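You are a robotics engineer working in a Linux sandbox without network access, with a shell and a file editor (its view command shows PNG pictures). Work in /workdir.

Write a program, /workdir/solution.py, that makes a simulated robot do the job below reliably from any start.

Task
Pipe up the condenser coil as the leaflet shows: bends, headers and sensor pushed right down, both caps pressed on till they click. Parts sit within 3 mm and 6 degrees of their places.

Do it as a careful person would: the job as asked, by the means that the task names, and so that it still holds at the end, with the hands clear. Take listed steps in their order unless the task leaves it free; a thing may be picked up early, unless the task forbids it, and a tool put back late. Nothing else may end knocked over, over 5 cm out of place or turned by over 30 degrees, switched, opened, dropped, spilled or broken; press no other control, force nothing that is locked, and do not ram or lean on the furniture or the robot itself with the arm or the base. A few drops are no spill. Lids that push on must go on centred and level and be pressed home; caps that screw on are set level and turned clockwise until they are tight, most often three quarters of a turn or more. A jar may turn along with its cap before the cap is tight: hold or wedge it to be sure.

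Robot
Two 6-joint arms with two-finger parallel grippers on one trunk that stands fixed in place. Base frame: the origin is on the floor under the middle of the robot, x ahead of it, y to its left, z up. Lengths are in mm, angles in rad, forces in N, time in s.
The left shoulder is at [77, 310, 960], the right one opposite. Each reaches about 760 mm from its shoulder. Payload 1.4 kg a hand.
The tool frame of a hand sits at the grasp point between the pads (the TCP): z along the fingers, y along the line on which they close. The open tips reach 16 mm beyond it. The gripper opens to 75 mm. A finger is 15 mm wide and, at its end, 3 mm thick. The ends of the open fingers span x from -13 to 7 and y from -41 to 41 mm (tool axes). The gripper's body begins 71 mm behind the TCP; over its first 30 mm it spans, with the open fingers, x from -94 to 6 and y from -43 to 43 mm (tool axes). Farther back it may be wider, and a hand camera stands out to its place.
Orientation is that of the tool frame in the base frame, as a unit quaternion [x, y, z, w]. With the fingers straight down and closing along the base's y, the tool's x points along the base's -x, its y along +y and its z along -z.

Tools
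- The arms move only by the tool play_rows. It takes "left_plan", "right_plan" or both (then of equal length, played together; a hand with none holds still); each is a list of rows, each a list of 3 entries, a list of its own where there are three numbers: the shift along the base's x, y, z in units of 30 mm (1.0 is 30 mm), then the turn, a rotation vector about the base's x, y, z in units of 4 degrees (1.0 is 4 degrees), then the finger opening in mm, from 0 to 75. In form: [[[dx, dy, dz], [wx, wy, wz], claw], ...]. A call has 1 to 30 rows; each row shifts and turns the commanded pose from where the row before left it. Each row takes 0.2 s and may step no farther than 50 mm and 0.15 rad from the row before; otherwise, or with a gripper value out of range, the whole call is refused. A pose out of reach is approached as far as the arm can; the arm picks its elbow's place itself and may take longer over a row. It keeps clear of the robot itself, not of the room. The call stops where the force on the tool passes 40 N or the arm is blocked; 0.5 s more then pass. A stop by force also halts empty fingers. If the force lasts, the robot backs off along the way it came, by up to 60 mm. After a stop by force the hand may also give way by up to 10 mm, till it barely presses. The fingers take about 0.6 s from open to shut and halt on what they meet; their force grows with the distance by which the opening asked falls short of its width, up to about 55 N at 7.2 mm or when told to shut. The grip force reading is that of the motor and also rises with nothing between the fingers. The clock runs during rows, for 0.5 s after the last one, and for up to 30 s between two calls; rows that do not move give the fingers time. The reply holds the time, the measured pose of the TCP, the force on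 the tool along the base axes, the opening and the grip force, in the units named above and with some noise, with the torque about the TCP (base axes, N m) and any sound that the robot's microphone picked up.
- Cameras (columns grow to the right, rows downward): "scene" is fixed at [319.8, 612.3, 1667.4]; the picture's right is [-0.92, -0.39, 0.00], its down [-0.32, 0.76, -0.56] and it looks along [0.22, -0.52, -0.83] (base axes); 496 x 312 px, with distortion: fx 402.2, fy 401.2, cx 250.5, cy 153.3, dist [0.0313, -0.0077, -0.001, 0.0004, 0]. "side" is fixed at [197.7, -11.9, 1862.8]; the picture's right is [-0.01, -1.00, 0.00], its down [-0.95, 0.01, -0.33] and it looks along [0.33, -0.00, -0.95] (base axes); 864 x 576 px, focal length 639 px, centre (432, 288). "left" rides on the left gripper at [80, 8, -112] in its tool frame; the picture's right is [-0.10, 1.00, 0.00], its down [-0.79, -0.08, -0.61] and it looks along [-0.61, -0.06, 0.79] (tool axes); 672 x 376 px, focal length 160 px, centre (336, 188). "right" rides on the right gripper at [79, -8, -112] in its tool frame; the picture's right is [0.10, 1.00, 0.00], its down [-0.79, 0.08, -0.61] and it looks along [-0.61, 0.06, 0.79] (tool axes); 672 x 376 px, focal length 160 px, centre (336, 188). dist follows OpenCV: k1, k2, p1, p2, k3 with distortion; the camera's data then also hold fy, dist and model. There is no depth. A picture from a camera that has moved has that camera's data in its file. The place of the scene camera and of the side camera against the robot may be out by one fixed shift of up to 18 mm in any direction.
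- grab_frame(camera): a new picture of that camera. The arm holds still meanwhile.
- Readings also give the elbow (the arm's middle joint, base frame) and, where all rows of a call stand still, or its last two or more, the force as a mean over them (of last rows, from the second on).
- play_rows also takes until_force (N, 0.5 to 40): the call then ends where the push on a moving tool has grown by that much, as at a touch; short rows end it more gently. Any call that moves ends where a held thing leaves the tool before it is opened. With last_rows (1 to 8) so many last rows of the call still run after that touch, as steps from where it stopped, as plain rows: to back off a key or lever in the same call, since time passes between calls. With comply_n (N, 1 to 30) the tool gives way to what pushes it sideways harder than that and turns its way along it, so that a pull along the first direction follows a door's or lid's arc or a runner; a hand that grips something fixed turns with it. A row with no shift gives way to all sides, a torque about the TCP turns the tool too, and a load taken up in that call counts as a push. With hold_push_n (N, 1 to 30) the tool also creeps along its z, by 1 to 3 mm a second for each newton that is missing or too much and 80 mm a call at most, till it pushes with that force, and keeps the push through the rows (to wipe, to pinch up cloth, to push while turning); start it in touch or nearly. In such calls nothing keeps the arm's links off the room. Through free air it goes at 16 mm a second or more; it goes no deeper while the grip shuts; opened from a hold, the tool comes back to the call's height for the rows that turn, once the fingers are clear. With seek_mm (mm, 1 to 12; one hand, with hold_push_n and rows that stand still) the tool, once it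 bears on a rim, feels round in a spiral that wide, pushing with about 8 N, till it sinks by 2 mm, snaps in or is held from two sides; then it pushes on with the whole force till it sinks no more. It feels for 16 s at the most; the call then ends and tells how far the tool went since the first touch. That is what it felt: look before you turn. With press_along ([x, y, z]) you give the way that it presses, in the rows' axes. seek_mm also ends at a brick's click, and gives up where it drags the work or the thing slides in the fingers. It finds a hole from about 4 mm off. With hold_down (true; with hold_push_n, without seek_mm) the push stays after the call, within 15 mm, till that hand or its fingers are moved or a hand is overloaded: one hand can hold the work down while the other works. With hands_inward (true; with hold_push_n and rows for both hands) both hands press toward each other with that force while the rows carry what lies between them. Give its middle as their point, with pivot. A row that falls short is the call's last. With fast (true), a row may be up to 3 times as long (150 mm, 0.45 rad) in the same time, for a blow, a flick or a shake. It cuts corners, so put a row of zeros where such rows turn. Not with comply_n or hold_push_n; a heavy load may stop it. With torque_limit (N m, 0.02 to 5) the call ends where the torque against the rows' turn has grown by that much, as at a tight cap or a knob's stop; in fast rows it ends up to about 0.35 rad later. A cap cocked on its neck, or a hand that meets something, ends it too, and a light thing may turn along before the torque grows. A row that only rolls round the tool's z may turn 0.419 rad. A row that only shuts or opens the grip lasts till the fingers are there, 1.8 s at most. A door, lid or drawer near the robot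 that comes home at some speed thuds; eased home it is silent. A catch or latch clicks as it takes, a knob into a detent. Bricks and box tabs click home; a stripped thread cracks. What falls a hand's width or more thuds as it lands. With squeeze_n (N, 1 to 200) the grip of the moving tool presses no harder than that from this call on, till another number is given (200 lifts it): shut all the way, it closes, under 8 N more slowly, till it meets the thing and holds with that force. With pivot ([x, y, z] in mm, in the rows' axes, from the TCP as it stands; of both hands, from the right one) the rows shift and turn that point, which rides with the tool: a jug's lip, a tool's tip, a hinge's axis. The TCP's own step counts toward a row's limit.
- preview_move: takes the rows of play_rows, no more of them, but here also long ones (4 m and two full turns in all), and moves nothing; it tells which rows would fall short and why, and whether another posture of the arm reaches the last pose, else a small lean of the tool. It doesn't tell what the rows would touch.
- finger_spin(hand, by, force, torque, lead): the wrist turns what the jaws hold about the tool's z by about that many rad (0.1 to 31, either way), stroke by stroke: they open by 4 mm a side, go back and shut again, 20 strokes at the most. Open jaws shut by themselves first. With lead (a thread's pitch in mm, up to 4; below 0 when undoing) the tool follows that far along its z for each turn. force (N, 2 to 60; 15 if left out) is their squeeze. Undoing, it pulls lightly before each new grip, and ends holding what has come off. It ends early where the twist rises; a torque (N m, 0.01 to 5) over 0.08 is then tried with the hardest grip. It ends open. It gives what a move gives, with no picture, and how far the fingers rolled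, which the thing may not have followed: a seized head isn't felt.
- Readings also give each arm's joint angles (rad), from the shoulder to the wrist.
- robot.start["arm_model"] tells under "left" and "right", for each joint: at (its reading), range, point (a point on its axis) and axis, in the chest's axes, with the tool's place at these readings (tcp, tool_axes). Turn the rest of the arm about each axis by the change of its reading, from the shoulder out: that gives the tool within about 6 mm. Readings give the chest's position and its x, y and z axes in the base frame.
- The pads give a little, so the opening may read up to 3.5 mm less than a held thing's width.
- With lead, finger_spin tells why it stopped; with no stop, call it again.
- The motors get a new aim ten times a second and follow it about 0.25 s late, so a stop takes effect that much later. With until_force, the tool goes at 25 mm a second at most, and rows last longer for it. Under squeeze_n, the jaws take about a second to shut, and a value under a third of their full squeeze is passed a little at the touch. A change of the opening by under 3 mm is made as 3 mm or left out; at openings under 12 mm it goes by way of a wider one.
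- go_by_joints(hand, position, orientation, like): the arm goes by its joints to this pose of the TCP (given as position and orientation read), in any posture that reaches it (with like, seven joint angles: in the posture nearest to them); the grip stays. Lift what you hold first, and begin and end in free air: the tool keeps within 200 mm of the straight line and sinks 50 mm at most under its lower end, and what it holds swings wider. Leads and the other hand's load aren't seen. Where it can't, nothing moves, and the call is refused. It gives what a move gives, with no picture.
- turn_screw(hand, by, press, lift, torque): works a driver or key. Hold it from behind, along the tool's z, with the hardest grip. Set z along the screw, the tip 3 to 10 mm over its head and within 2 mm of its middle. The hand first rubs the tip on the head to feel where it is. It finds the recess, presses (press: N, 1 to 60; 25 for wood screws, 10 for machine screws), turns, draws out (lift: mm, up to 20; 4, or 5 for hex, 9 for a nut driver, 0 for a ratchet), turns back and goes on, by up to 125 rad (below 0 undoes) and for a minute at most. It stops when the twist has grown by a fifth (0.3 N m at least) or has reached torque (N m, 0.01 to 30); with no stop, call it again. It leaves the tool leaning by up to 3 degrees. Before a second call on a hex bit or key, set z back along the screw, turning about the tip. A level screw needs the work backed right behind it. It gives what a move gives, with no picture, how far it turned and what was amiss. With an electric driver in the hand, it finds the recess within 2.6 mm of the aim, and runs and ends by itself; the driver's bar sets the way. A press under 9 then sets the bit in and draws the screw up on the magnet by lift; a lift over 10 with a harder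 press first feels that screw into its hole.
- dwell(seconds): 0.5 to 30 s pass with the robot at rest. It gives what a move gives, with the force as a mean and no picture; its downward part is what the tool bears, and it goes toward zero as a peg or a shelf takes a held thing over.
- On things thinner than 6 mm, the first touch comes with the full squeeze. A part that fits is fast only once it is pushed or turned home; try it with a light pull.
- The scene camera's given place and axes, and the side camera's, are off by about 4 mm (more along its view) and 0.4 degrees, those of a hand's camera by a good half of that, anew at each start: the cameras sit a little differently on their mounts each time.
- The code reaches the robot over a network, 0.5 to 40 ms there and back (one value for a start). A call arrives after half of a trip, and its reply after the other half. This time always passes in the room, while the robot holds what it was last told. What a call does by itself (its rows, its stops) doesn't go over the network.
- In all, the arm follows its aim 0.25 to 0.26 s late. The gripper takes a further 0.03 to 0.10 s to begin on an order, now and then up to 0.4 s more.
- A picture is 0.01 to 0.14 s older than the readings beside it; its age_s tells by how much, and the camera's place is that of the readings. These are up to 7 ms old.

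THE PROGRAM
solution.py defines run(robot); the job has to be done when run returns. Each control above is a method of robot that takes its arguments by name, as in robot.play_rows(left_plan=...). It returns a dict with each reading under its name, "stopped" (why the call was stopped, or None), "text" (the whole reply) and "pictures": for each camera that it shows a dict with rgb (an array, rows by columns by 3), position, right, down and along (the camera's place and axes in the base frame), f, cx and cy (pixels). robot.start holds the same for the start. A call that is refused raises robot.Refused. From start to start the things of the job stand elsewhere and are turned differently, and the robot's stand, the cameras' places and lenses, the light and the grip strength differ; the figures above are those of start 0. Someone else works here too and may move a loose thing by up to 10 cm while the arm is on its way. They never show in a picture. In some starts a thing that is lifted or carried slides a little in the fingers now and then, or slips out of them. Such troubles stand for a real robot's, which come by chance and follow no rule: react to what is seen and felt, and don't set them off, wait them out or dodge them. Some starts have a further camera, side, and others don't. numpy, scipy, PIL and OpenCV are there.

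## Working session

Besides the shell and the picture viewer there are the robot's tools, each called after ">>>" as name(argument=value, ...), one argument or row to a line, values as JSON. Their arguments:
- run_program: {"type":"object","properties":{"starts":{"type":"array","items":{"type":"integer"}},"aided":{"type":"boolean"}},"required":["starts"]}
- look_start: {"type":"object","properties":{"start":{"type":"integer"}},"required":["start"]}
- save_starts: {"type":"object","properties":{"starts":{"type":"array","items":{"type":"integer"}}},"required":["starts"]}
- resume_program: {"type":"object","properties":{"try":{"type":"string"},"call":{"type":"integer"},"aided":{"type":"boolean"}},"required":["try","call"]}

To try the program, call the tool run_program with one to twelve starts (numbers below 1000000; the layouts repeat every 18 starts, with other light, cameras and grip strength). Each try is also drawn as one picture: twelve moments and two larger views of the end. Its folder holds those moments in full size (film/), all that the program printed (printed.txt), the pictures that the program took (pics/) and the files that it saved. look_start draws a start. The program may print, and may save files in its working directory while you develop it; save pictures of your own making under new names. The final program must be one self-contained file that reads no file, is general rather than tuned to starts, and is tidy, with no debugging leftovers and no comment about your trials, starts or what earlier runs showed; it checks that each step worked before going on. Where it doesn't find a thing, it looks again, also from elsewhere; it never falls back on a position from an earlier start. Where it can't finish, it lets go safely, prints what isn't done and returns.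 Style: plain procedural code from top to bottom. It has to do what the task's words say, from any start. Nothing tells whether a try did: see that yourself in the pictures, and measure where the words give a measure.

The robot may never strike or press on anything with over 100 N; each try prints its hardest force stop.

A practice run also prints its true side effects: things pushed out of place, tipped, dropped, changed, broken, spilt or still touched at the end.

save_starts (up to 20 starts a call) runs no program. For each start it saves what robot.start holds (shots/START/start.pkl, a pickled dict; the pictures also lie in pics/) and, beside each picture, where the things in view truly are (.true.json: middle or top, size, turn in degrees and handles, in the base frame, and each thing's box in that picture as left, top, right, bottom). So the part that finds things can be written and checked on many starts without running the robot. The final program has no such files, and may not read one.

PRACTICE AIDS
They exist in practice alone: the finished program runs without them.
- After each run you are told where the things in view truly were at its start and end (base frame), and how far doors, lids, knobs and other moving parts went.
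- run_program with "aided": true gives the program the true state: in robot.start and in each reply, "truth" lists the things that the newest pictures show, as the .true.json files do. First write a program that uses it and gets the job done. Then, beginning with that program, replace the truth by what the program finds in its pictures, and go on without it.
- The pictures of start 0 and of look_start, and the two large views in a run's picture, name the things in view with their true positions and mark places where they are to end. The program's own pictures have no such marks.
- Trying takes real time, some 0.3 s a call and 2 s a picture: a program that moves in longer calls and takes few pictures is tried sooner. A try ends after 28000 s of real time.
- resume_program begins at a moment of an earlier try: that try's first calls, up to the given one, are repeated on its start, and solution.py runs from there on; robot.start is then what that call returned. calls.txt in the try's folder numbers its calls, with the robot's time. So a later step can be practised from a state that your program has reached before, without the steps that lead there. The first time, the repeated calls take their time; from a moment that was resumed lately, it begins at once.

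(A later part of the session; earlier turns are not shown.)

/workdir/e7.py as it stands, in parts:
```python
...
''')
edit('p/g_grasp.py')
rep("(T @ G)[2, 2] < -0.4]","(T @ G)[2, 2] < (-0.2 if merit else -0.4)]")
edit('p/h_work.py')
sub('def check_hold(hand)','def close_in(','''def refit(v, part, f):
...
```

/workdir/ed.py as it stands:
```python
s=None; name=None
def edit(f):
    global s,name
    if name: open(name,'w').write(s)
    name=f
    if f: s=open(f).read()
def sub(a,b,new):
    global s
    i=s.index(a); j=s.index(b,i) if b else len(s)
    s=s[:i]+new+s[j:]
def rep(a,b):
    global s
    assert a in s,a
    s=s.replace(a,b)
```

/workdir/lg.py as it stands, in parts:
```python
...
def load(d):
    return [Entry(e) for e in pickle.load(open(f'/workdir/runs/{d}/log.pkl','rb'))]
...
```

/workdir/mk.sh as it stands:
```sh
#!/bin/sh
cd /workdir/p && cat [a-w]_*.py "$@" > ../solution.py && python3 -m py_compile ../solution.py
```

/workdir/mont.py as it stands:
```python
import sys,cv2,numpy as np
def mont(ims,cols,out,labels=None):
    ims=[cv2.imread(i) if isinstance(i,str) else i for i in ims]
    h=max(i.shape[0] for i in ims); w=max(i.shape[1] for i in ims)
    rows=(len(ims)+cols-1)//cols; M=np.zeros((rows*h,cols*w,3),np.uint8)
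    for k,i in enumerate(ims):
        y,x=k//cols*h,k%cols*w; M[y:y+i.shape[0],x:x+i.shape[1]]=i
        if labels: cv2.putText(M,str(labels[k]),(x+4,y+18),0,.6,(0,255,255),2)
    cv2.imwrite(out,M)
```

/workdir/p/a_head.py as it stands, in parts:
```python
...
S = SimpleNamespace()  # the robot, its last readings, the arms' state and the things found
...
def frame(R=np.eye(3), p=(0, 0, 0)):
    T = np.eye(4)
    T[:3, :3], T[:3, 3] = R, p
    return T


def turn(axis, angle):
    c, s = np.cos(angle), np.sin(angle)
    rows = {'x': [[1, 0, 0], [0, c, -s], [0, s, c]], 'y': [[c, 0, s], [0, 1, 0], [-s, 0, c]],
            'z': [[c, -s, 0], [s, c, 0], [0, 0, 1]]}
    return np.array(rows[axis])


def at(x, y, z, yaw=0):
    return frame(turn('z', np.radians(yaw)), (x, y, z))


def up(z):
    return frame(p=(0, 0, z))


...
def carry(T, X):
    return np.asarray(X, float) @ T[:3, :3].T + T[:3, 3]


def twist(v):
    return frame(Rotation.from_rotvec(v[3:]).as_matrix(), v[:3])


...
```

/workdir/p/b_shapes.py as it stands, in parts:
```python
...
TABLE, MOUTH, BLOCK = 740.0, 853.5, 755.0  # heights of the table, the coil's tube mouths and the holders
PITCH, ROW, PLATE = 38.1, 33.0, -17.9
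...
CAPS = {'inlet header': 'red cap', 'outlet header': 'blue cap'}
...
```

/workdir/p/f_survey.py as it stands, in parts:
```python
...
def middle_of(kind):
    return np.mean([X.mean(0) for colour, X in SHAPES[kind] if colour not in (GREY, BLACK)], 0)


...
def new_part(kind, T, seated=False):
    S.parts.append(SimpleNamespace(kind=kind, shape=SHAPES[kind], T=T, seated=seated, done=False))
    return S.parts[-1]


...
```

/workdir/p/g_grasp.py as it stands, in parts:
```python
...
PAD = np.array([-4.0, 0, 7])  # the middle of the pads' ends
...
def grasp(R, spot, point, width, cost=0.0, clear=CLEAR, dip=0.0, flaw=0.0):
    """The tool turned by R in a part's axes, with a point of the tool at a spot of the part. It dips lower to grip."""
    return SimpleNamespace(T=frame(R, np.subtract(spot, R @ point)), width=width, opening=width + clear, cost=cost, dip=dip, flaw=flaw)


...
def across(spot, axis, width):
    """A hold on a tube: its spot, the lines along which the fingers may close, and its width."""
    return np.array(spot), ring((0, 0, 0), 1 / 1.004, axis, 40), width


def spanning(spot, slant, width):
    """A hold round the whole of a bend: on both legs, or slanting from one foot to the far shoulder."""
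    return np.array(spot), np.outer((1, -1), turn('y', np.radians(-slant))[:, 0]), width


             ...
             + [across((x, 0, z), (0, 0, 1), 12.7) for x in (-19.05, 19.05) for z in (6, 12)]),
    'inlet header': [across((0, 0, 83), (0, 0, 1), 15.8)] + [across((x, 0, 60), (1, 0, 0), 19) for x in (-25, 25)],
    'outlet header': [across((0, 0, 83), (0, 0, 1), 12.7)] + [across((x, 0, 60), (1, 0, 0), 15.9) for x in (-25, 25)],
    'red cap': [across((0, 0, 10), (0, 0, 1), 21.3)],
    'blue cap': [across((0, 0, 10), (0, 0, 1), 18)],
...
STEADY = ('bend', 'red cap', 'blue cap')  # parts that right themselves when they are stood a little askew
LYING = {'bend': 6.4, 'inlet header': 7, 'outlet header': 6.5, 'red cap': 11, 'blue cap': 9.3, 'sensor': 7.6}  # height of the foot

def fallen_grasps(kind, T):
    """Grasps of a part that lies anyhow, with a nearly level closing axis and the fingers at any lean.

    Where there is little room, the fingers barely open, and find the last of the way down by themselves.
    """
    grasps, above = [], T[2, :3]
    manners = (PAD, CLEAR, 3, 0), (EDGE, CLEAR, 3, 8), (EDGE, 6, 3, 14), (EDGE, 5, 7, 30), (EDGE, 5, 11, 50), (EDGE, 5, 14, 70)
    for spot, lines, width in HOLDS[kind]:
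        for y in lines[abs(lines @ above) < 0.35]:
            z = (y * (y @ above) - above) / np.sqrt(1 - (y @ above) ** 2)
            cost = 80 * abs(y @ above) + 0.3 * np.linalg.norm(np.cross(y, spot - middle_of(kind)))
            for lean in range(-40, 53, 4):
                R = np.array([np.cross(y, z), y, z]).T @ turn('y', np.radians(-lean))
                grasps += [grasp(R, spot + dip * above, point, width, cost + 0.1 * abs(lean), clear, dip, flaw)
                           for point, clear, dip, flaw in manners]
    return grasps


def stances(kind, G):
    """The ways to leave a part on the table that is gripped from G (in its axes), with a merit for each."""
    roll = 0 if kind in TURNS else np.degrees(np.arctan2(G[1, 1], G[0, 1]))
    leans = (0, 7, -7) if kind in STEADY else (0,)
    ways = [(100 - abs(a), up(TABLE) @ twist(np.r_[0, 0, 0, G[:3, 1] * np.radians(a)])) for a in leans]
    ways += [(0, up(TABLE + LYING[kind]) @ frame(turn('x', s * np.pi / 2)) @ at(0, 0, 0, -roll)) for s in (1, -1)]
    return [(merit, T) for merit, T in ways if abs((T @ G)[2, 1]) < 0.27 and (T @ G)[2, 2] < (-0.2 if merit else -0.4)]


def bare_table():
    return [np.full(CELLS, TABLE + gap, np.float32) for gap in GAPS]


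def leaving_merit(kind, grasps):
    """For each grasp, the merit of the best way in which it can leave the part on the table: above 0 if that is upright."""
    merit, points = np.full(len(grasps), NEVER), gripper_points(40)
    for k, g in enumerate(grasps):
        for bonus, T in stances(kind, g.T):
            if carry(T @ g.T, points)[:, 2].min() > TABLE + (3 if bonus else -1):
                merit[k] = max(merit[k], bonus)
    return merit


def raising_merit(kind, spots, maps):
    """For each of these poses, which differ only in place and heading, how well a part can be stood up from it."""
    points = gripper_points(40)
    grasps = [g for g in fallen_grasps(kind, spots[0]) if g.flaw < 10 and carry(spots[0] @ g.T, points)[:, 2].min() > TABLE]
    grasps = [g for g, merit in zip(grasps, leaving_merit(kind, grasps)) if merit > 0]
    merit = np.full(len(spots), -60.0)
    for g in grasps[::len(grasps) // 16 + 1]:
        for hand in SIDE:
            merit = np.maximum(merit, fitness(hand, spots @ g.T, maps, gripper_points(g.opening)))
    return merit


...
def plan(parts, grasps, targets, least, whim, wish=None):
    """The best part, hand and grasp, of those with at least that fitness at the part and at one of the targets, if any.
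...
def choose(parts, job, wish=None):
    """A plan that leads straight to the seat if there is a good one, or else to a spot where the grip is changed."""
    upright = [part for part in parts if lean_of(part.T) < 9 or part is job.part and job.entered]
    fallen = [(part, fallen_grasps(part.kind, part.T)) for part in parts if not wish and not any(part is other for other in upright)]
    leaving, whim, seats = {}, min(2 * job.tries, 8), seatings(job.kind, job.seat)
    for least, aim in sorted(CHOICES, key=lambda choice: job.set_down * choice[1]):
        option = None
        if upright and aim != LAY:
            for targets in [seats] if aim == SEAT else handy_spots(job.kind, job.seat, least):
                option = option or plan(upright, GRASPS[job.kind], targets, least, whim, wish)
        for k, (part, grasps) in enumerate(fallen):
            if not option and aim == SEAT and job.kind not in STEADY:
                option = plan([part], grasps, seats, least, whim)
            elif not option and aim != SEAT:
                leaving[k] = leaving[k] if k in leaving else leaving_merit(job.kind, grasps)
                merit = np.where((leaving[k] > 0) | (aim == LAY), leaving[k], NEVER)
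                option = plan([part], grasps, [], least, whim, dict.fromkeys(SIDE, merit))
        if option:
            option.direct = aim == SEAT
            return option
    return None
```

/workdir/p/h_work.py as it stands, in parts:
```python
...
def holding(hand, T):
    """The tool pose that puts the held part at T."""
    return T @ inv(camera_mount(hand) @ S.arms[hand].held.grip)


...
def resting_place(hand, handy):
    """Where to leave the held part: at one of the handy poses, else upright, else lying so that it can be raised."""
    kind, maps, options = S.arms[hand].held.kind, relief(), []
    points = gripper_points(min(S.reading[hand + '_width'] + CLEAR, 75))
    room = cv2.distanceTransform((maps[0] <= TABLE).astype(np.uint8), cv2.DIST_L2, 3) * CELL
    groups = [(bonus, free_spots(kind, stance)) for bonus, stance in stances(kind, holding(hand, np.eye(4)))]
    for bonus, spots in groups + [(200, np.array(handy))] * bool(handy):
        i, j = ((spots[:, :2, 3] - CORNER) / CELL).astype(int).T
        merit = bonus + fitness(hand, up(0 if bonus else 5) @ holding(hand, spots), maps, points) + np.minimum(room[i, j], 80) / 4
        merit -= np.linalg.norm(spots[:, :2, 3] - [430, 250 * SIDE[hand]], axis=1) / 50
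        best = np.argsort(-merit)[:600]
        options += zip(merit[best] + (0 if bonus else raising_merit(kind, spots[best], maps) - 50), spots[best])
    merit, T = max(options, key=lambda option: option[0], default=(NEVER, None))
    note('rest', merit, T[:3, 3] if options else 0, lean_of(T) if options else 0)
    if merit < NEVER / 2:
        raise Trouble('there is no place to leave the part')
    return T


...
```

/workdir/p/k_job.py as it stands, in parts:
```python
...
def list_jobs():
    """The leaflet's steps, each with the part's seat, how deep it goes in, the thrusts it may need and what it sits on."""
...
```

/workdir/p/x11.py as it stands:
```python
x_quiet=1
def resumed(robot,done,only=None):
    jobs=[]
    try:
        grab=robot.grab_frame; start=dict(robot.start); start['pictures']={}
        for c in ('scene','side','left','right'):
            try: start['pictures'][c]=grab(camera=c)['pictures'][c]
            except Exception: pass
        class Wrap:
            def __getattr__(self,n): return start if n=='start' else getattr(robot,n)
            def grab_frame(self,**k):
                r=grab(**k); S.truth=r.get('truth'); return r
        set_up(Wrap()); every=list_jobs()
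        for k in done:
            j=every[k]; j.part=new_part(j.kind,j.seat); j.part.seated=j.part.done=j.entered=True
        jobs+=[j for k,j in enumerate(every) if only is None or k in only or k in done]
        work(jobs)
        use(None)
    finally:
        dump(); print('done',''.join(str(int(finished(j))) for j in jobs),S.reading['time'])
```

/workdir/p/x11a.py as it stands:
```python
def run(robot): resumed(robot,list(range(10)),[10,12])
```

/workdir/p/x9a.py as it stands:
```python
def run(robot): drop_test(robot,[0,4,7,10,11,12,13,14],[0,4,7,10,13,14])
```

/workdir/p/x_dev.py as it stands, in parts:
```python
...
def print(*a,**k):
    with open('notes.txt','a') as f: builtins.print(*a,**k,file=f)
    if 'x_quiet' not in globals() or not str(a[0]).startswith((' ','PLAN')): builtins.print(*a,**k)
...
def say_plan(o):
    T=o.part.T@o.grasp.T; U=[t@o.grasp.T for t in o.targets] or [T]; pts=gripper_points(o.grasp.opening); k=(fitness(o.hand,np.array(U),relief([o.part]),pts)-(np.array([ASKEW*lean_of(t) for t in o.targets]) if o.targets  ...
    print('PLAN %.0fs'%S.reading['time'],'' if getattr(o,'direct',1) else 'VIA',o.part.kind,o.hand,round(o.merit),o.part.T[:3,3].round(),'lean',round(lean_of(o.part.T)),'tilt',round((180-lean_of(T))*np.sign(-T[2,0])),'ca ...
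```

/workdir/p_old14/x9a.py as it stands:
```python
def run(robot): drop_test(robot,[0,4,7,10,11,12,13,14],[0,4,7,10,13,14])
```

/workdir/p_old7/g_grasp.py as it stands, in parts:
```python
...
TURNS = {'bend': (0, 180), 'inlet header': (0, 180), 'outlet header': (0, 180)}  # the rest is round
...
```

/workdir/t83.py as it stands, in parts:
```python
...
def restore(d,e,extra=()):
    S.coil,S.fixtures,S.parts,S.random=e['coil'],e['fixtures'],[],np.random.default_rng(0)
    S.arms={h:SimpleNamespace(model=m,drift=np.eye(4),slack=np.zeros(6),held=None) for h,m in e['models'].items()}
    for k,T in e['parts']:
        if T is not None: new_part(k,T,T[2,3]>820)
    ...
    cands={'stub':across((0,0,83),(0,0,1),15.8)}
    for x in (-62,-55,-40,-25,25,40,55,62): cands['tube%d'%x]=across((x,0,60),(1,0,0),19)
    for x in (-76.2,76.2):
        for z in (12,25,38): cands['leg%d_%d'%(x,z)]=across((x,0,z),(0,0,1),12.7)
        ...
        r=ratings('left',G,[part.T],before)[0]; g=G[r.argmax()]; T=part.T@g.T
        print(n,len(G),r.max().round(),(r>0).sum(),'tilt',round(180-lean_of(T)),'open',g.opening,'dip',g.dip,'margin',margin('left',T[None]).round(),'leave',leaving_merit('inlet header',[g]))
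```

```bash
cd /workdir && cat > /tmp/e.py <<'EOF'
exec(open('ed.py').read())
edit('p/g_grasp.py')
rep('''def spanning(spot, slant, width):''','''def header_holds(width, stub):
    return ([across((0, 0, 83), (0, 0, 1), stub)] + [across((x, 0, 60), (1, 0, 0), width) for x in (-58, -25, 25, 58)]
            + [across((s * 2 * PITCH, 0, 24), (0, 0, 1), 12.7) for s in (1, -1)])


def spanning(spot, slant, width):''')
sub("    'inlet header': [across(","    'red cap': [across(","""    'inlet header': header_holds(19, 15.8),
    'outlet header': header_holds(15.9, 12.7),
""")
rep("cost = 80 * abs(y @ above) + 0.3 * np.linalg.norm(np.cross(y, spot - middle_of(kind)))",
    "cost = 80 * abs(y @ above) + 0.3 * np.linalg.norm(np.cross(y, spot - middle_of(kind))) + 25 * by_leg(spot)")
rep('''def fallen_grasps(kind, T):''','''def by_leg(spot):
    """Whether a spot is on a header's leg, by which it can be moved but not seated."""
    return abs(spot[0]) > 68


def fallen_grasps(kind, T):''')
sub("def stances(kind, G):","def bare_table():",'''def stances(kind, G, points):
    """The ways to leave a part on the table that is gripped from G (in its axes), with a merit for each: above 0 if upright.

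    Where these points of the hand would meet the table first, a header that is laid down is let go a little above it.
    """
    roll = 0 if kind in TURNS else np.degrees(np.arctan2(G[1, 1], G[0, 1]))
    leans = (0, 7, -7) if kind in STEADY else (0,)
    ways = [(100 - abs(a), up(TABLE) @ twist(np.r_[0, 0, 0, G[:3, 1] * np.radians(a)])) for a in leans]
    for s in (1, -1):
        T = up(TABLE + LYING[kind]) @ frame(turn('x', s * np.pi / 2)) @ at(0, 0, 0, -roll)
        spare = np.clip(TABLE - carry(T @ G, points)[:, 2].min(), 0, 10) * (kind in CAPS)
        ways.append((-spare, up(spare) @ T))
    return [(merit, T) for merit, T in ways if abs((T @ G)[2, 1]) < 0.27 and (T @ G)[2, 2] < (-0.2 if merit > 0 else -0.4)]


''')
rep("""        for bonus, T in stances(kind, g.T):
            if carry(T @ g.T, points)[:, 2].min() > TABLE + (3 if bonus else -1):""","""        for bonus, T in stances(kind, g.T, points):
            if carry(T @ g.T, points)[:, 2].min() > TABLE + (3 if bonus > 0 else -1):""")
rep("option = plan([part], grasps, seats, least, whim)","option = plan([part], [g for g in grasps if not by_leg(carry(g.T, PAD))], seats, least, whim)")
edit('p/h_work.py')
rep("stances(kind, holding(hand, np.eye(4)))]","stances(kind, holding(hand, np.eye(4)), points)]")
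rep("up(0 if bonus else 5)","up(0 if bonus > 0 else 5)")
rep("(0 if bonus else raising_merit","(0 if bonus > 0 else raising_merit")
edit(None)
EOF
python3 /tmp/e.py && grep -n "stances(" p/[a-w]_*.py && cat >> t83.py <<'EOF'
EOF
cat > t84.py <<'EOF'
exec(open('t83.py').read().split("if __name__")[0])
L=load('057_start615'); e=[e for e in L if e['tag']=='stray'][-1]; restore(0,e)
part=new_part('inlet header',e['Tp']); S.reading={'time':0}
job=list_jobs()[10]; t=time.time(); o=choose([part],job); print(time.time()-t); say_plan(o); print(carry(o.grasp.T,PAD),o.grasp.dip,leaving_merit(part.kind,[o.grasp]))
EOF
python3 t84.py
```

```text
p/g_grasp.py:109:def stances(kind, G, points):
p/g_grasp.py:132:        for bonus, T in stances(kind, g.T, points):
p/h_work.py:272:    groups = [(bonus, free_spots(kind, stance)) for bonus, stance in stances(kind, holding(hand, np.eye(4)), points)]
7.455484390258789
PLAN 0s VIA inlet header left -2 [755. 278. 752.] lean 78 tilt 47 cant -18 12.7 28.7 margin [16. 16.] gap [2. 2.] sight 0.0 
[77.4  -6.63 28.63] 3 [100.]
```

```bash
cd /workdir && sed -i 's/for x in (-62,-55,-40,-25,25,40,55,62)/for x in (25,40,45,50,55,58,62)/; s/for x in (-76.2,76.2)/for x in (76.2,)/' t83.py && sed -i "s/'leave',leaving_merit('inlet header',\[g\]))/'leave',leaving_merit('inlet header',[g]),'gap',clearance(before,T[None],gripper_points(g.opening)),'sight',in_sight(before,T[None],PAD))/" t83.py && python3 t83.py
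```

```text
[[ -0.67  -0.15  -0.73 755.28]
 [  0.75  -0.13  -0.65 278.26]
 [  0.    -0.98   0.2  752.35]
 [  0.     0.     0.     1.  ]] [[770.11 173.48 764.42]
 [652.84 304.72 764.61]
 [805.92 221.59 752.27]
 [704.63 334.93 752.44]]
stub 1440 -1000.0 0 tilt 40 open 31.8 dip 3 margin [-32.] leave [100.] gap [-5.] sight [1.]
tube25 1152 2.0 1 tilt 50 open 35 dip 3 margin [9.] leave [-1000.] gap [2.] sight [0.75]
tube40 1152 7.0 2 tilt 46 open 35 dip 3 margin [10.] leave [-1000.] gap [2.] sight [0.85]
tube45 1152 10.0 2 tilt 46 open 35 dip 3 margin [13.] leave [-1000.] gap [2.] sight [0.85]
tube50 1152 14.0 4 tilt 46 open 35 dip 3 margin [16.] leave [-1000.] gap [2.] sight [0.9]
tube55 1152 15.0 3 tilt 46 open 35 dip 3 margin [19.] leave [-1000.] gap [2.] sight [0.85]
tube58 1152 16.0 3 tilt 46 open 35 dip 3 margin [21.] leave [-1000.] gap [2.] sight [0.85]
tube62 1152 -5.0 0 tilt 46 open 35 dip 3 margin [23.] leave [-1000.] gap [0.] sight [0.95]
leg76_12 1440 -30.0 0 tilt 47 open 28.7 dip 3 margin [8.] leave [100.] gap [2.] sight [0.]
leg76_25 1440 -21.0 0 tilt 47 open 28.7 dip 3 margin [17.] leave [100.] gap [2.] sight [0.]
leg76_38 1440 -988.0 0 tilt 53 open 28.7 dip 3 margin [24.] leave [100.] gap [-5.] sight [0.75]
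```

```bash
cd /workdir && cat > /tmp/e.py <<'EOF'
exec(open('ed.py').read())
edit('p/g_grasp.py')
sub("def stances(kind, G, points):","def bare_table():",'''def stances(kind, G, points):
    """The ways to leave a part on the table that is gripped from G (in its axes), with a merit for each: above 0 if upright.

    A header may be laid down a little rolled, or let go just above the table where these points of the hand would meet it.
    """
    roll = 0 if kind in TURNS else np.degrees(np.arctan2(G[1, 1], G[0, 1]))
    leans = (0, 7, -7) if kind in STEADY else (0,)
    ways = [(100 - abs(a), up(TABLE) @ twist(np.r_[0, 0, 0, G[:3, 1] * np.radians(a)])) for a in leans]
    for angle in np.radians((90, -90, 72, -72, 108, -108) if kind in CAPS else (90, -90)):
        T = up(TABLE + LYING[kind]) @ frame(turn('x', angle)) @ at(0, 0, 0, -roll)
        height = max(TABLE - carry(T @ G, points)[:, 2].min(), -95 * T[2, 2], 0) if kind in CAPS else 0
        drop = round(height + 52 * T[2, 2])
        ways += [(-drop, up(height) @ T)] * (drop < 20)
    return [(merit, T) for merit, T in ways if abs((T @ G)[2, 1]) < 0.27 and (T @ G)[2, 2] < (-0.2 if merit > 0 else -0.4)]


''')
rep('''def by_leg(spot):
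    """Whether a spot is on a header's leg, by which it can be moved but not seated."""
    return abs(spot[0]) > 68


''','')
rep(" + 25 * by_leg(spot)"," + 25 * (abs(spot[0]) > 68)")
rep("not by_leg(carry(g.T, PAD))","not by_leg(g)")
rep('''def stances(kind, G, points):''','''def by_leg(g):
    """Whether a grasp is on a header's leg, by which that can be moved but not seated."""
    return abs(carry(g.T, PAD)[0]) > 68


def stances(kind, G, points):''')
rep("grasps = [g for g, merit in zip(grasps, leaving_merit(kind, grasps)) if merit > 0]","grasps = [g for g, merit in zip(grasps, leaving_merit(kind, grasps)) if merit > 0 and not by_leg(g)]")
rep("(-58, -25, 25, 58)","(-55, -25, 25, 55)")
edit(None)
EOF
python3 /tmp/e.py && python3 t84.py && cat > p/x11b.py <<'EOF'
TRIES=10
EOF
./mk.sh x_dev.py x11.py x11a.py
```

```text
8.184499502182007
PLAN 0s VIA inlet header left -30 [755. 278. 752.] lean 78 tilt 46 cant 15 19 35 margin [19. 19.] gap [2. 2.] sight 0.8 
[58.11 -7.08 62.72] 3 [-16.]
```

>>> resume_program(
  try="054_start615",
  call=352,
  aided=true,
)

```text
start 615: the program ran to its end; ended at 2272 s after 412 calls; force stops 0; side effects: none; picture: runs/058_start615/film.png
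truly, at the start (base frame, mm): copper coil bend middle [482.0, 182.0, 761.0], turned 100.0 degrees; copper coil bend middle [482.0, 87.0, 766.0], turned 3.0 degrees; copper coil bend middle [485.0, 46.0, 766.0], turned 3.0 degrees; copper coil bend middle [487.0, 4.0, 766.0], turned 3.0 degrees; copper coil bend middle [490.0, -38.0, 766.0], turned 3.0 degrees; copper coil bend middle [492.0, -80.0, 766.0], turned 3.0 degrees; copper coil bend middle [495.0, -122.0, 766.0], turned 3.0 degrees; copper coil bend middle [497.0, -164.0, 766.0], turned 3.0 degrees; copper coil bend middle [500.0, -206.0, 766.0], turned 3.0 degrees; copper coil bend middle [502.0, -248.0, 766.0], turned 3.0 degrees; inlet header middle [708.0, 255.0, 793.0], turned -20.0 degrees; outlet header middle [683.0, -265.0, 793.0], turned 9.0 degrees; yellow coil sensor middle [486.0, -394.0, 767.0], turned -92.0 degrees; red header cap middle [561.0, 242.0, 749.0], turned -120.0 degrees; blue header cap middle [765.0, -412.0, 749.0], turned -10.0 degrees
truly, at the end (base frame, mm): copper coil bend middle [655.0, 66.0, 862.0], turned -90.0 degrees; copper coil bend middle [688.0, 86.0, 862.0], turned 90.0 degrees; copper coil bend middle [622.0, 86.0, 862.0], turned 91.0 degrees; copper coil bend middle [639.0, 133.0, 862.0], turned -30.0 degrees; copper coil bend middle [639.0, -19.0, 862.0], turned -30.0 degrees; copper coil bend middle [672.0, -133.0, 862.0], turned 30.0 degrees; copper coil bend middle [671.0, 19.0, 862.0], turned 30.0 degrees; copper coil bend middle [622.0, -67.0, 862.0], turned -90.0 degrees; copper coil bend middle [655.0, -86.0, 862.0], turned -90.0 degrees; copper coil bend middle [688.0, -66.0, 862.0], turned -90.0 degrees; inlet header middle [688.0, 67.0,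 889.0], turned 90.0 degrees; outlet header middle [683.0, -265.0, 793.0], turned 9.0 degrees; yellow coil sensor middle [486.0, -394.0, 767.0], turned -92.0 degrees; red header cap middle [732.0, 208.0, 750.0], turned -81.0 degrees; blue header cap middle [765.0, -412.0, 749.0], turned -10.0 degrees; sensor holder block middle [620.0, -345.0, 747.0], turned -90.0 degrees
inlet header: the arm is held up 1310.0 []
inlet header: the part is not in the hand 1555.3 []
red cap: the part is out of reach 1784.9 []
red cap: the part is out of reach 1942.2 []
red cap: the part is out of reach 2109.0 []
done 111111111110 2272.3
```

```bash
cd /workdir && cp final_054.py solution.py; d=$(ls -d runs/* | tail -1); echo $d; grep -v "settle" $d/notes.txt | cut -c1-220
```

```text
runs/058_start615
    survey [('inlet header', 1)] out 0.62 0.81 red 0.91 0.96 blu 0.90 0.75 sen 0.67 0.65
    maybe inlet header 0.62 [714.75 242.85 768.96]
    stray inlet header 0.73 1177 [755.36 278.32 752.47] [ 0.   -0.98  0.2 ] flat 0.47 795
    credit inlet header 1202 0.74 0.72
PLAN 1225s VIA inlet header left -29 [755. 278. 752.] lean 78 tilt 46 cant 15 19 35 margin [20. 20.] gap [2. 2.] sight 0.8 
    found 0.86 454 [ 1.36 -0.56  0.19  0.06 -0.04 -0.19]
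    found 0.83 350 [ 0.29  0.17 -0.54  0.02 -0.03  0.02]
    found 0.83 246 [ 0.17  1.   -0.14  0.03 -0.02  0.01]
    aside [ 3.71 -3.71  1.17]
    found 0.81 242 [-0.02  0.35 -0.31  0.01 -0.02  0.  ]
    aside [ 4.72 -3.6   0.42]
    found 0.84 256 [ 0.08  0.06  0.56 -0.   -0.03 -0.04]
    aside [ 4.41 -4.26  0.32]
    grip 17.9 19
inlet header: the arm is held up 1310.0 []
    piped 0.62 57 [ 0.44  0.03 -0.23]
    held False [0. 0. 0.] 0.8 245 [-2.9  -2.14  1.74 -0.28  0.99  1.03] 17.9
    rest 57.6 [430. 270. 747.] 72.0
    lack 99.79 (0, 200) [614.05 258.77 880.95] 12.0 [613.47 254.45 912.67]
    piped 0.69 225 [-2.44 -2.64  0.24]
    held True [-0.26  0.8   0.29] 0.81 262 [-2.68 -2.15  1.62  0.09  0.74  1.01] 17.9
    piped 0.72 137 [ 0.1  -0.36 -0.42]
    held False [0. 0. 0.] 0.74 240 [-2.9  -2.13  1.45 -0.19  0.78  1.02] 17.9
    stood [-6.29  2.   -4.33] [  0.32 -54.69]
    piped 0.65 226 [-0.28 -0.19  0.04]
    stray inlet header 0.72 1667 [423.87 274.87 747.12] [-0.01  1.    0.05] flat 0.72 1659
    credit inlet header 1839 0.8 0.91
    seen inlet header 3 True 0.13 172 [ 0.27 -0.17  0.93] [ 3.83 -0.11]
    seen inlet header 1 True 0.3 137 [0.21 0.13 3.22] [1.61 0.36]
    seen inlet header 1 True 0.03 13 [ 0.05 -0.08  1.97] [0.51 0.14]
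    seen inlet header 1 True 0.2 79 [-0.02 -0.22 -0.65] [-2.15 -0.06]
    piped 1.0 7 [0.06 0.01 0.1 ]
    survey [('inlet header', 1)] out 0.62 0.80 red 0.91 0.94 blu 0.90 0.84 sen 0.65 0.64
    maybe inlet header 0.69 [424.76 220.74 751.13]
    piped 0.67 221 [-0.07 -0.06 -0.13]
    piped 0.73 664 [-1.25 -1.93 -0.65]
    stray inlet header 0.68 1643 [424.29 274.83 746.78] [-0.01  1.    0.06] flat 0.73 1740
    credit inlet header 1924 0.8 0.92
PLAN 1502s  inlet header left 105 [424. 275. 747.] lean 87 tilt 0 cant 0 15.8 31.8 margin [40. 43.] gap [ 4. 12.] sight 1.0 
    found 0.9 598 [-1.05 -0.69 -0.05 -0.11 -0.    0.17]
    found 0.87 734 [-0.61 -0.52 -0.33 -0.12  0.02 -0.02]
    found 0.86 862 [ 0.49  0.27  0.22 -0.15  0.03  0.12]
    aside [ 0.3   0.68 -0.37]
    grip 15.1 15.8
    STOP stopped in row 6 (left hand): the held thing left the tool; the commanded pose is now the measured one
inlet header: the part is not in the hand 1555.3 []
    seen inlet header 1 True 0.2 99 [-0.31  0.33  2.45] [-3.2 -0.2]
    doubtful red cap 0.83 0.21 [515.41 201.15 738.38]
    seen inlet header 3 True 0.15 192 [-0.21  0.11  1.35] [-3.66  1.39]
    seen inlet header 1 True 0.27 119 [ 0.05 -0.08 -1.41] [-1.44 -0.24]
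    seen inlet header 1 True 0.03 12 [0.07 0.04 1.91] [ 1.34 -0.26]
    seen inlet header 1 True 0.11 42 [-0.1  -0.03  0.63] [-1.69  1.5 ]
    survey [('inlet header', 1)] out 0.63 0.77 red 0.86 0.71 blu 0.90 0.82 sen 0.67 0.64
    maybe inlet header 0.71 [470.07 200.95 750.82]
    piped 0.82 238 [-0.92 -0.58  0.33]
    piped 0.56 89 [-0.14 -0.14  0.12]
    stray inlet header 0.65 1694 [458.35 251.18 746.96] [ 0.   -1.    0.05] flat 0.66 1718
    credit inlet header 2114 0.81 0.89
PLAN 1702s  inlet header left 90 [458. 251. 747.] lean 88 tilt -4 cant 0 15.8 31.8 margin [24. 43.] gap [ 4. 12.] sight 1.0 
    found 0.92 606 [ 1.58  0.2  -0.47  0.06 -0.16 -0.04]
    found 0.88 709 [-0.02  0.26 -0.21  0.2  -0.01 -0.02]
    found 0.84 794 [-0.37 -0.26  0.61  0.17  0.02  0.08]
    aside [-0.37  0.55  0.47]
    grip 15.1 15.8
    piped 0.84 842 [ 0.12 -1.64  1.74]
    held True [1.43 1.52 0.19] 0.87 809 [ 0.99  0.19 -0.21 -0.05 -0.33  0.23] 15.1
    aim [-1.39  0.6 ]
    held True [ 0.05  0.66 -0.19] 0.87 724 [ 0.97  0.06 -0.11 -0.33 -0.33  0.19] 15.1
    hover [-2.5   0.02  5.52] [ 1.2  -0.44] 3.01
    held True [ 0.05  0.12 -0.32] 0.86 660 [ 0.83  0.07 -0.09 -0.36 -0.27  0.05] 15.1
    hover [-0.46 -0.12 -1.36] [ 0.24 -0.08] 0.81
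    sunk [-0.37 -0.04  8.64] [-0.28  0.2 ]
    sunk [-0.34  0.78  1.97] [-0.38  0.07]
    piped 0.49 1346 [0.95 0.5  0.54]
    held False [0. 0. 0.] 0.82 367 [ 0.29  0.87  0.06  0.05  0.09 -0.65] 15.1
    centred [1.7  0.72 1.04] [-0.69 -0.32] 2.44
    piped 0.76 667 [ 0.7  -0.23  0.88]
    seen inlet header 1 True 0.73 731 [-0.21  0.01 -0.5 ] [0.76 0.07]
red cap: the part is out of reach 1784.9 []
    survey [] out 0.61 0.81 red 0.80 0.70 blu 0.87 0.77 sen 0.65 0.75
PLAN 1864s  inlet header left 161 [681.  68. 841.] lean 0 tilt 68 cant 0 15.8 31.8 margin [38. 38.] gap [4. 4.] sight 1.0 
    found 0.81 560 [ 0.09  0.8   0.65 -0.12  0.04  0.02]
    found 0.85 664 [-0.3  -0.18 -0.29 -0.19  0.1   0.18]
    found 0.85 574 [ 0.6  -0.5   0.17 -0.12 -0.01 -0.02]
    aside [ 1.61 -1.39  0.32]
    grip 14.8 15.8
    held True [ 0.43 -0.07 -0.11] 0.88 780 [ 0.46  0.69  0.52  0.34 -0.14  0.34] 14.8
    aim [-1.76  0.64]
    held True [ 0.37 -0.06 -0.15] 0.88 796 [ 0.5   0.6   0.54  0.25 -0.15  0.42] 14.8
    hover [-0.13 -1.25 12.52] [-0.01 -0.  ] 1.26
    held True [ 0.32 -0.25 -0.2 ] 0.86 677 [ 0.45  0.55  0.57  0.14 -0.11  0.4 ] 14.8
    hover [-0.25  0.25 -0.95] [0.28 0.04] 0.42
    sunk [-0.74 -0.29  8.15] [-0.47  0.39]
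    sunk [-0.3   0.52  2.26] [-0.49  0.33]
    held True [ 0.6  -0.87 -0.37] 0.82 531 [ 0.3   0.16  0.58 -0.38 -0.03  0.48] 14.8
    centred [-0.83 -0.12  0.7 ] [0.38 0.12] 0.98
    seen inlet header 1 True 0.83 738 [-0.34 -0.05  0.35] [ 0.51 -0.18]
red cap: the part is out of reach 1942.2 []
    survey [] out 0.60 0.82 red 0.81 0.76 blu 0.87 0.82 sen 0.66 0.71
PLAN 2024s  inlet header left 162 [681.  68. 841.] lean 0 tilt 76 cant 0 15.8 31.8 margin [45. 45.] gap [4. 4.] sight 1.0 
    found 0.72 536 [-0.18  0.96  0.48 -0.05  0.05 -0.38]
    found 0.81 630 [-1.47  0.3   0.45 -0.06  0.03  0.12]
    found 0.82 544 [ 2.04 -1.09 -0.81 -0.14  0.1  -0.01]
    aside [ 1.37 -1.16  0.15]
    grip 15.1 15.8
    held True [-0.09  0.19 -0.05] 0.86 783 [ 0.45  1.91  0.16  1.36 -0.14  0.72] 15.1
    aim [-1.59  0.62]
    held True [ 0.08 -0.81 -0.35] 0.85 762 [ 0.4   1.91  0.18  1.36 -0.1   0.7 ] 15.1
    hover [ 0.19 -1.62 10.92] [-0.08  0.32] 1.65
    held True [ 0.19 -0.05 -0.36] 0.82 639 [ 0.35  1.91  0.17  1.32 -0.04  0.74] 15.1
    hover [-1.21  0.71 -1.99] [ 0.4  -0.21] 1.48
    sunk [-0.94  0.06  9.12] [-0.35  0.2 ]
    sunk [-0.97 -0.99  0.63] [-0.39  0.23]
    held True [-0.09 -0.18 -0.41] 0.82 534 [0.16 1.95 0.23 1.07 0.01 0.74] 15.1
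    centred [-0.11 -0.13  0.85] [0.16 0.07] 0.28
    piped 0.82 819 [-0.06  0.02  0.47]
    seen inlet header 1 True 0.78 752 [-0.21  0.05 -0.39] [0.82 0.  ]
red cap: the part is out of reach 2109.0 []
    survey [] out 0.61 0.79 red 0.80 0.72 blu 0.86 0.81 sen 0.65 0.79
PLAN 2188s  inlet header left 167 [681.  68. 841.] lean 0 tilt 68 cant 0 15.8 31.8 margin [38. 38.] gap [4. 4.] sight 1.0 
    found 0.81 579 [-0.02  0.87  0.42 -0.14  0.02  0.02]
    found 0.86 658 [ 0.7  -1.06 -0.15 -0.23  0.08  0.14]
    found 0.86 574 [-0.86  0.   -0.32 -0.09 -0.02  0.04]
    aside [0.51 0.6  0.28]
    grip 14.8 15.8
    held True [ 0.23  0.24 -0.13] 0.88 769 [ 0.28  1.02  0.24  0.75 -0.03  0.32] 14.8
    aim [-1.77  0.64]
    held True [0.47 0.24 0.01] 0.87 776 [ 0.27  0.73 -4.36  0.47 -0.09  1.76] 14.8
    hover [-1.61  0.07  6.9 ] [0.36 0.04] 3.7
    held True [ 0.21 -1.15 -0.49] 0.87 732 [ 0.33  0.66 -4.34  0.4  -0.12  1.84] 14.8
    hover [-0.21 -1.02  1.17] [0.15 0.21] 1.04
    sunk [-0.68 -0.72  9.74] [-0.43  0.36]
    sunk [-0.45 -0.59  1.14] [-0.42  0.36]
    held True [ 0.1  -0.87 -0.4 ] 0.84 572 [ 0.27 -0.34 -4.35 -0.45 -0.03  2.09] 14.8
    centred [-0.75 -0.07  0.55] [ 0.71 -0.08] 1.24
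    seen inlet header 1 True 0.77 690 [-0.34 -0.07  0.36] [ 0.65 -0.14]
done 111111111110 2272.3
```

```bash
cd /workdir && grep -n "" runs/058_start615/notes.txt | sed -n 5,48p | cut -c1-160; python3 - <<'EOF'
exec(open('lg.py').read())
L=load('058_start615')
P=[e for e in L if e['tag'] in('pre','held')][:9]
print([(e['tag'],e['time']) for e in P])
mont([e['rgb'][...,::-1] for e in (P[1],P[4],P[5],P[6])],2,'v/a.png',[(e['tag'],e['time']) for e in (P[1],P[4],P[5],P[6])])
EOF
```

```text
5:PLAN 1225s VIA inlet header left -29 [755. 278. 752.] lean 78 tilt 46 cant 15 19 35 margin [20. 20.] gap [2. 2.] sight 0.8 
6:    found 0.86 454 [ 1.36 -0.56  0.19  0.06 -0.04 -0.19]
7:    settle [-0.74 -0.46  1.45]
8:    found 0.83 350 [ 0.29  0.17 -0.54  0.02 -0.03  0.02]
9:    settle [ 2.33 -0.75  3.28]
10:    settle [ 3.2  -0.64  3.72]
11:    settle [ 2.15 -0.33  3.43]
12:    settle [2.91 0.79 3.43]
13:    found 0.83 246 [ 0.17  1.   -0.14  0.03 -0.02  0.01]
14:    aside [ 3.71 -3.71  1.17]
15:    settle [2.8  0.33 4.26]
16:    settle [ 3.26 -0.29  4.21]
17:    settle [ 2.58 -0.29  4.14]
18:    settle [ 3.83 -0.31  4.17]
19:    found 0.81 242 [-0.02  0.35 -0.31  0.01 -0.02  0.  ]
20:    aside [ 4.72 -3.6   0.42]
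21:    settle [ 1.25 -0.72  4.58]
22:    settle [ 4.69 -0.73  4.72]
23:    settle [ 2.22 -0.3   4.2 ]
24:    settle [ 3.61 -0.11  4.65]
25:    found 0.84 256 [ 0.08  0.06  0.56 -0.   -0.03 -0.04]
26:    aside [ 4.41 -4.26  0.32]
27:    grip 17.9 19
28:inlet header: the arm is held up 1310.0 []
29:    piped 0.62 57 [ 0.44  0.03 -0.23]
30:    held False [0. 0. 0.] 0.8 245 [-2.9  -2.14  1.74 -0.28  0.99  1.03] 17.9
31:    rest 57.6 [430. 270. 747.] 72.0
32:    lack 99.79 (0, 200) [614.05 258.77 880.95] 12.0 [613.47 254.45 912.67]
33:    piped 0.69 225 [-2.44 -2.64  0.24]
34:    held True [-0.26  0.8   0.29] 0.81 262 [-2.68 -2.15  1.62  0.09  0.74  1.01] 17.9
35:    settle [2.2  1.39 8.55]
36:    settle [-0.4  -1.51 -0.53]
37:    piped 0.72 137 [ 0.1  -0.36 -0.42]
38:    held False [0. 0. 0.] 0.74 240 [-2.9  -2.13  1.45 -0.19  0.78  1.02] 17.9
39:    stood [-6.29  2.   -4.33] [  0.32 -54.69]
40:    piped 0.65 226 [-0.28 -0.19  0.04]
41:    stray inlet header 0.72 1667 [423.87 274.87 747.12] [-0.01  1.    0.05] flat 0.72 1659
42:    credit inlet header 1839 0.8 0.91
43:    seen inlet header 3 True 0.13 172 [ 0.27 -0.17  0.93] [ 3.83 -0.11]
44:    seen inlet header 1 True 0.3 137 [0.21 0.13 3.22] [1.61 0.36]
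45:    seen inlet header 1 True 0.03 13 [ 0.05 -0.08  1.97] [0.51 0.14]
46:    seen inlet header 1 True 0.2 79 [-0.02 -0.22 -0.65] [-2.15 -0.06]
47:    piped 1.0 7 [0.06 0.01 0.1 ]
48:    survey [('inlet header', 1)] out 0.62 0.80 red 0.91 0.94 blu 0.90 0.84 sen 0.65 0.64
[('pre', 1246.8), ('pre', 1253.0), ('pre', 1270.6), ('pre', 1286.5), ('pre', 1302.4), ('held', 1316.3), ('held', 1325.5), ('held', 1336.2), ('pre', 1517.0)]
```

View /workdir/v/a.png

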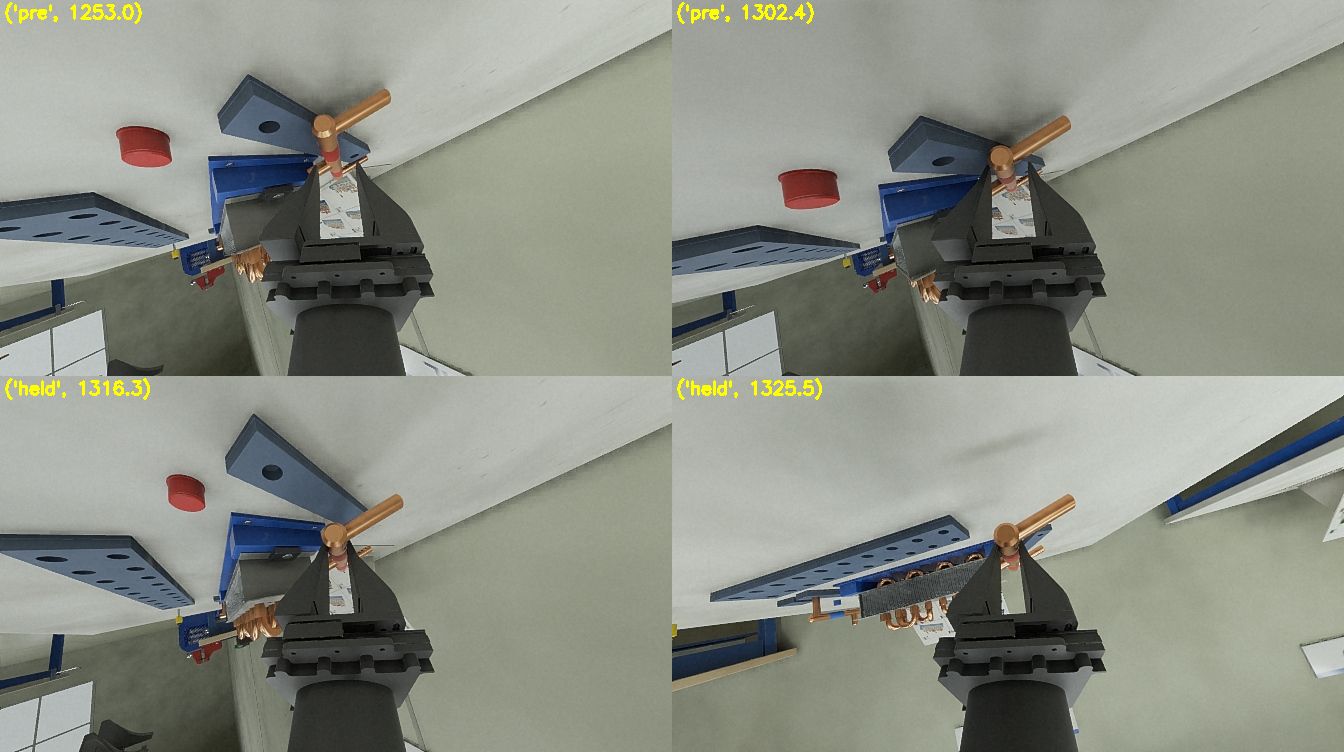

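View /workdir/runs/058_start615/film.png

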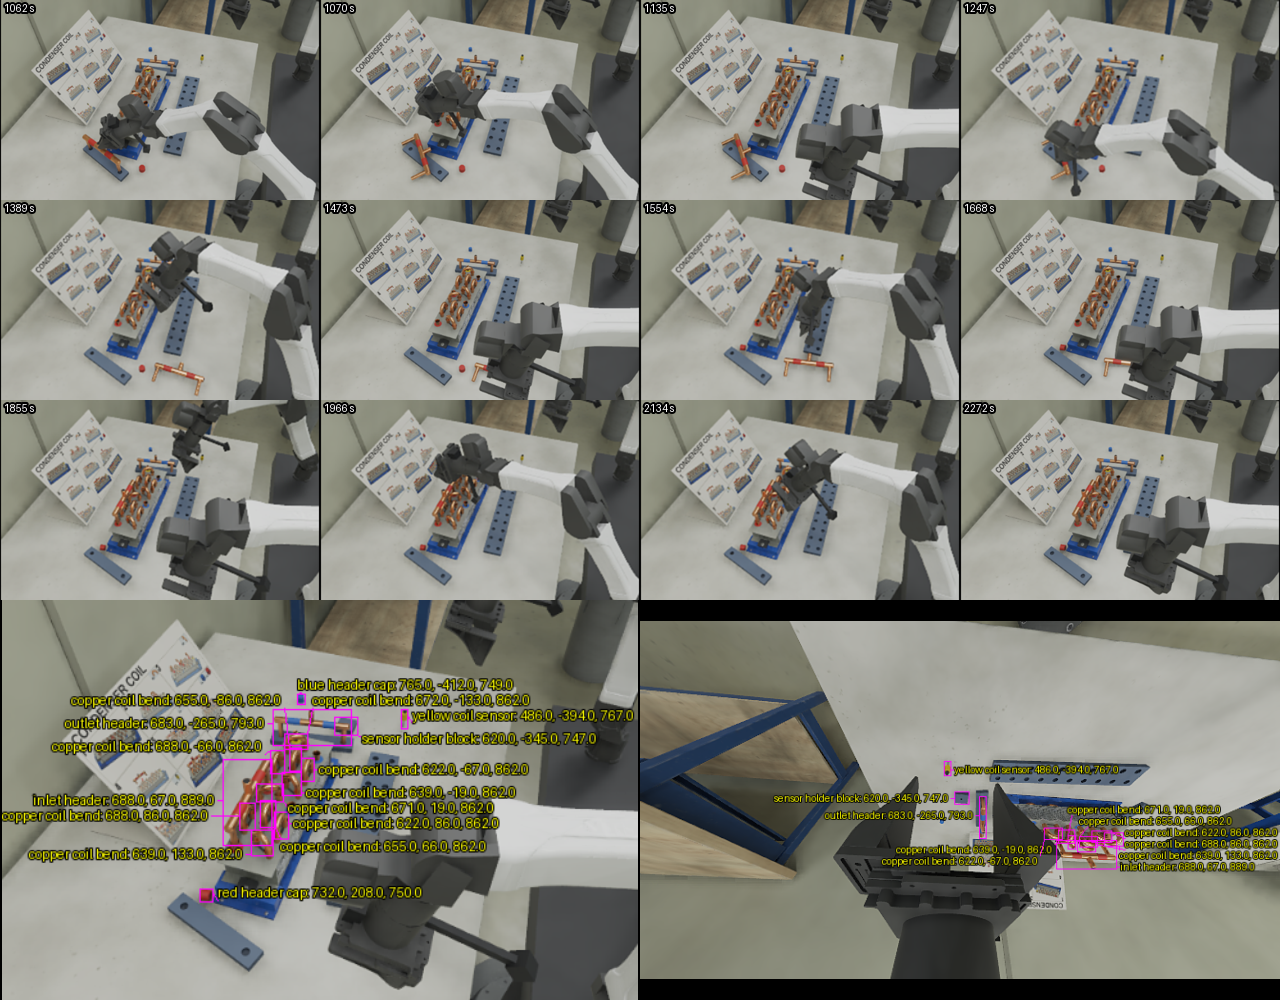

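```bash
cd /workdir && echo "def run(robot): drop_test(robot,[10,11],[10,11])" > p/x9a.py && ./mk.sh x_dev.py x9.py x9a.py
```

```text
(no output)
```

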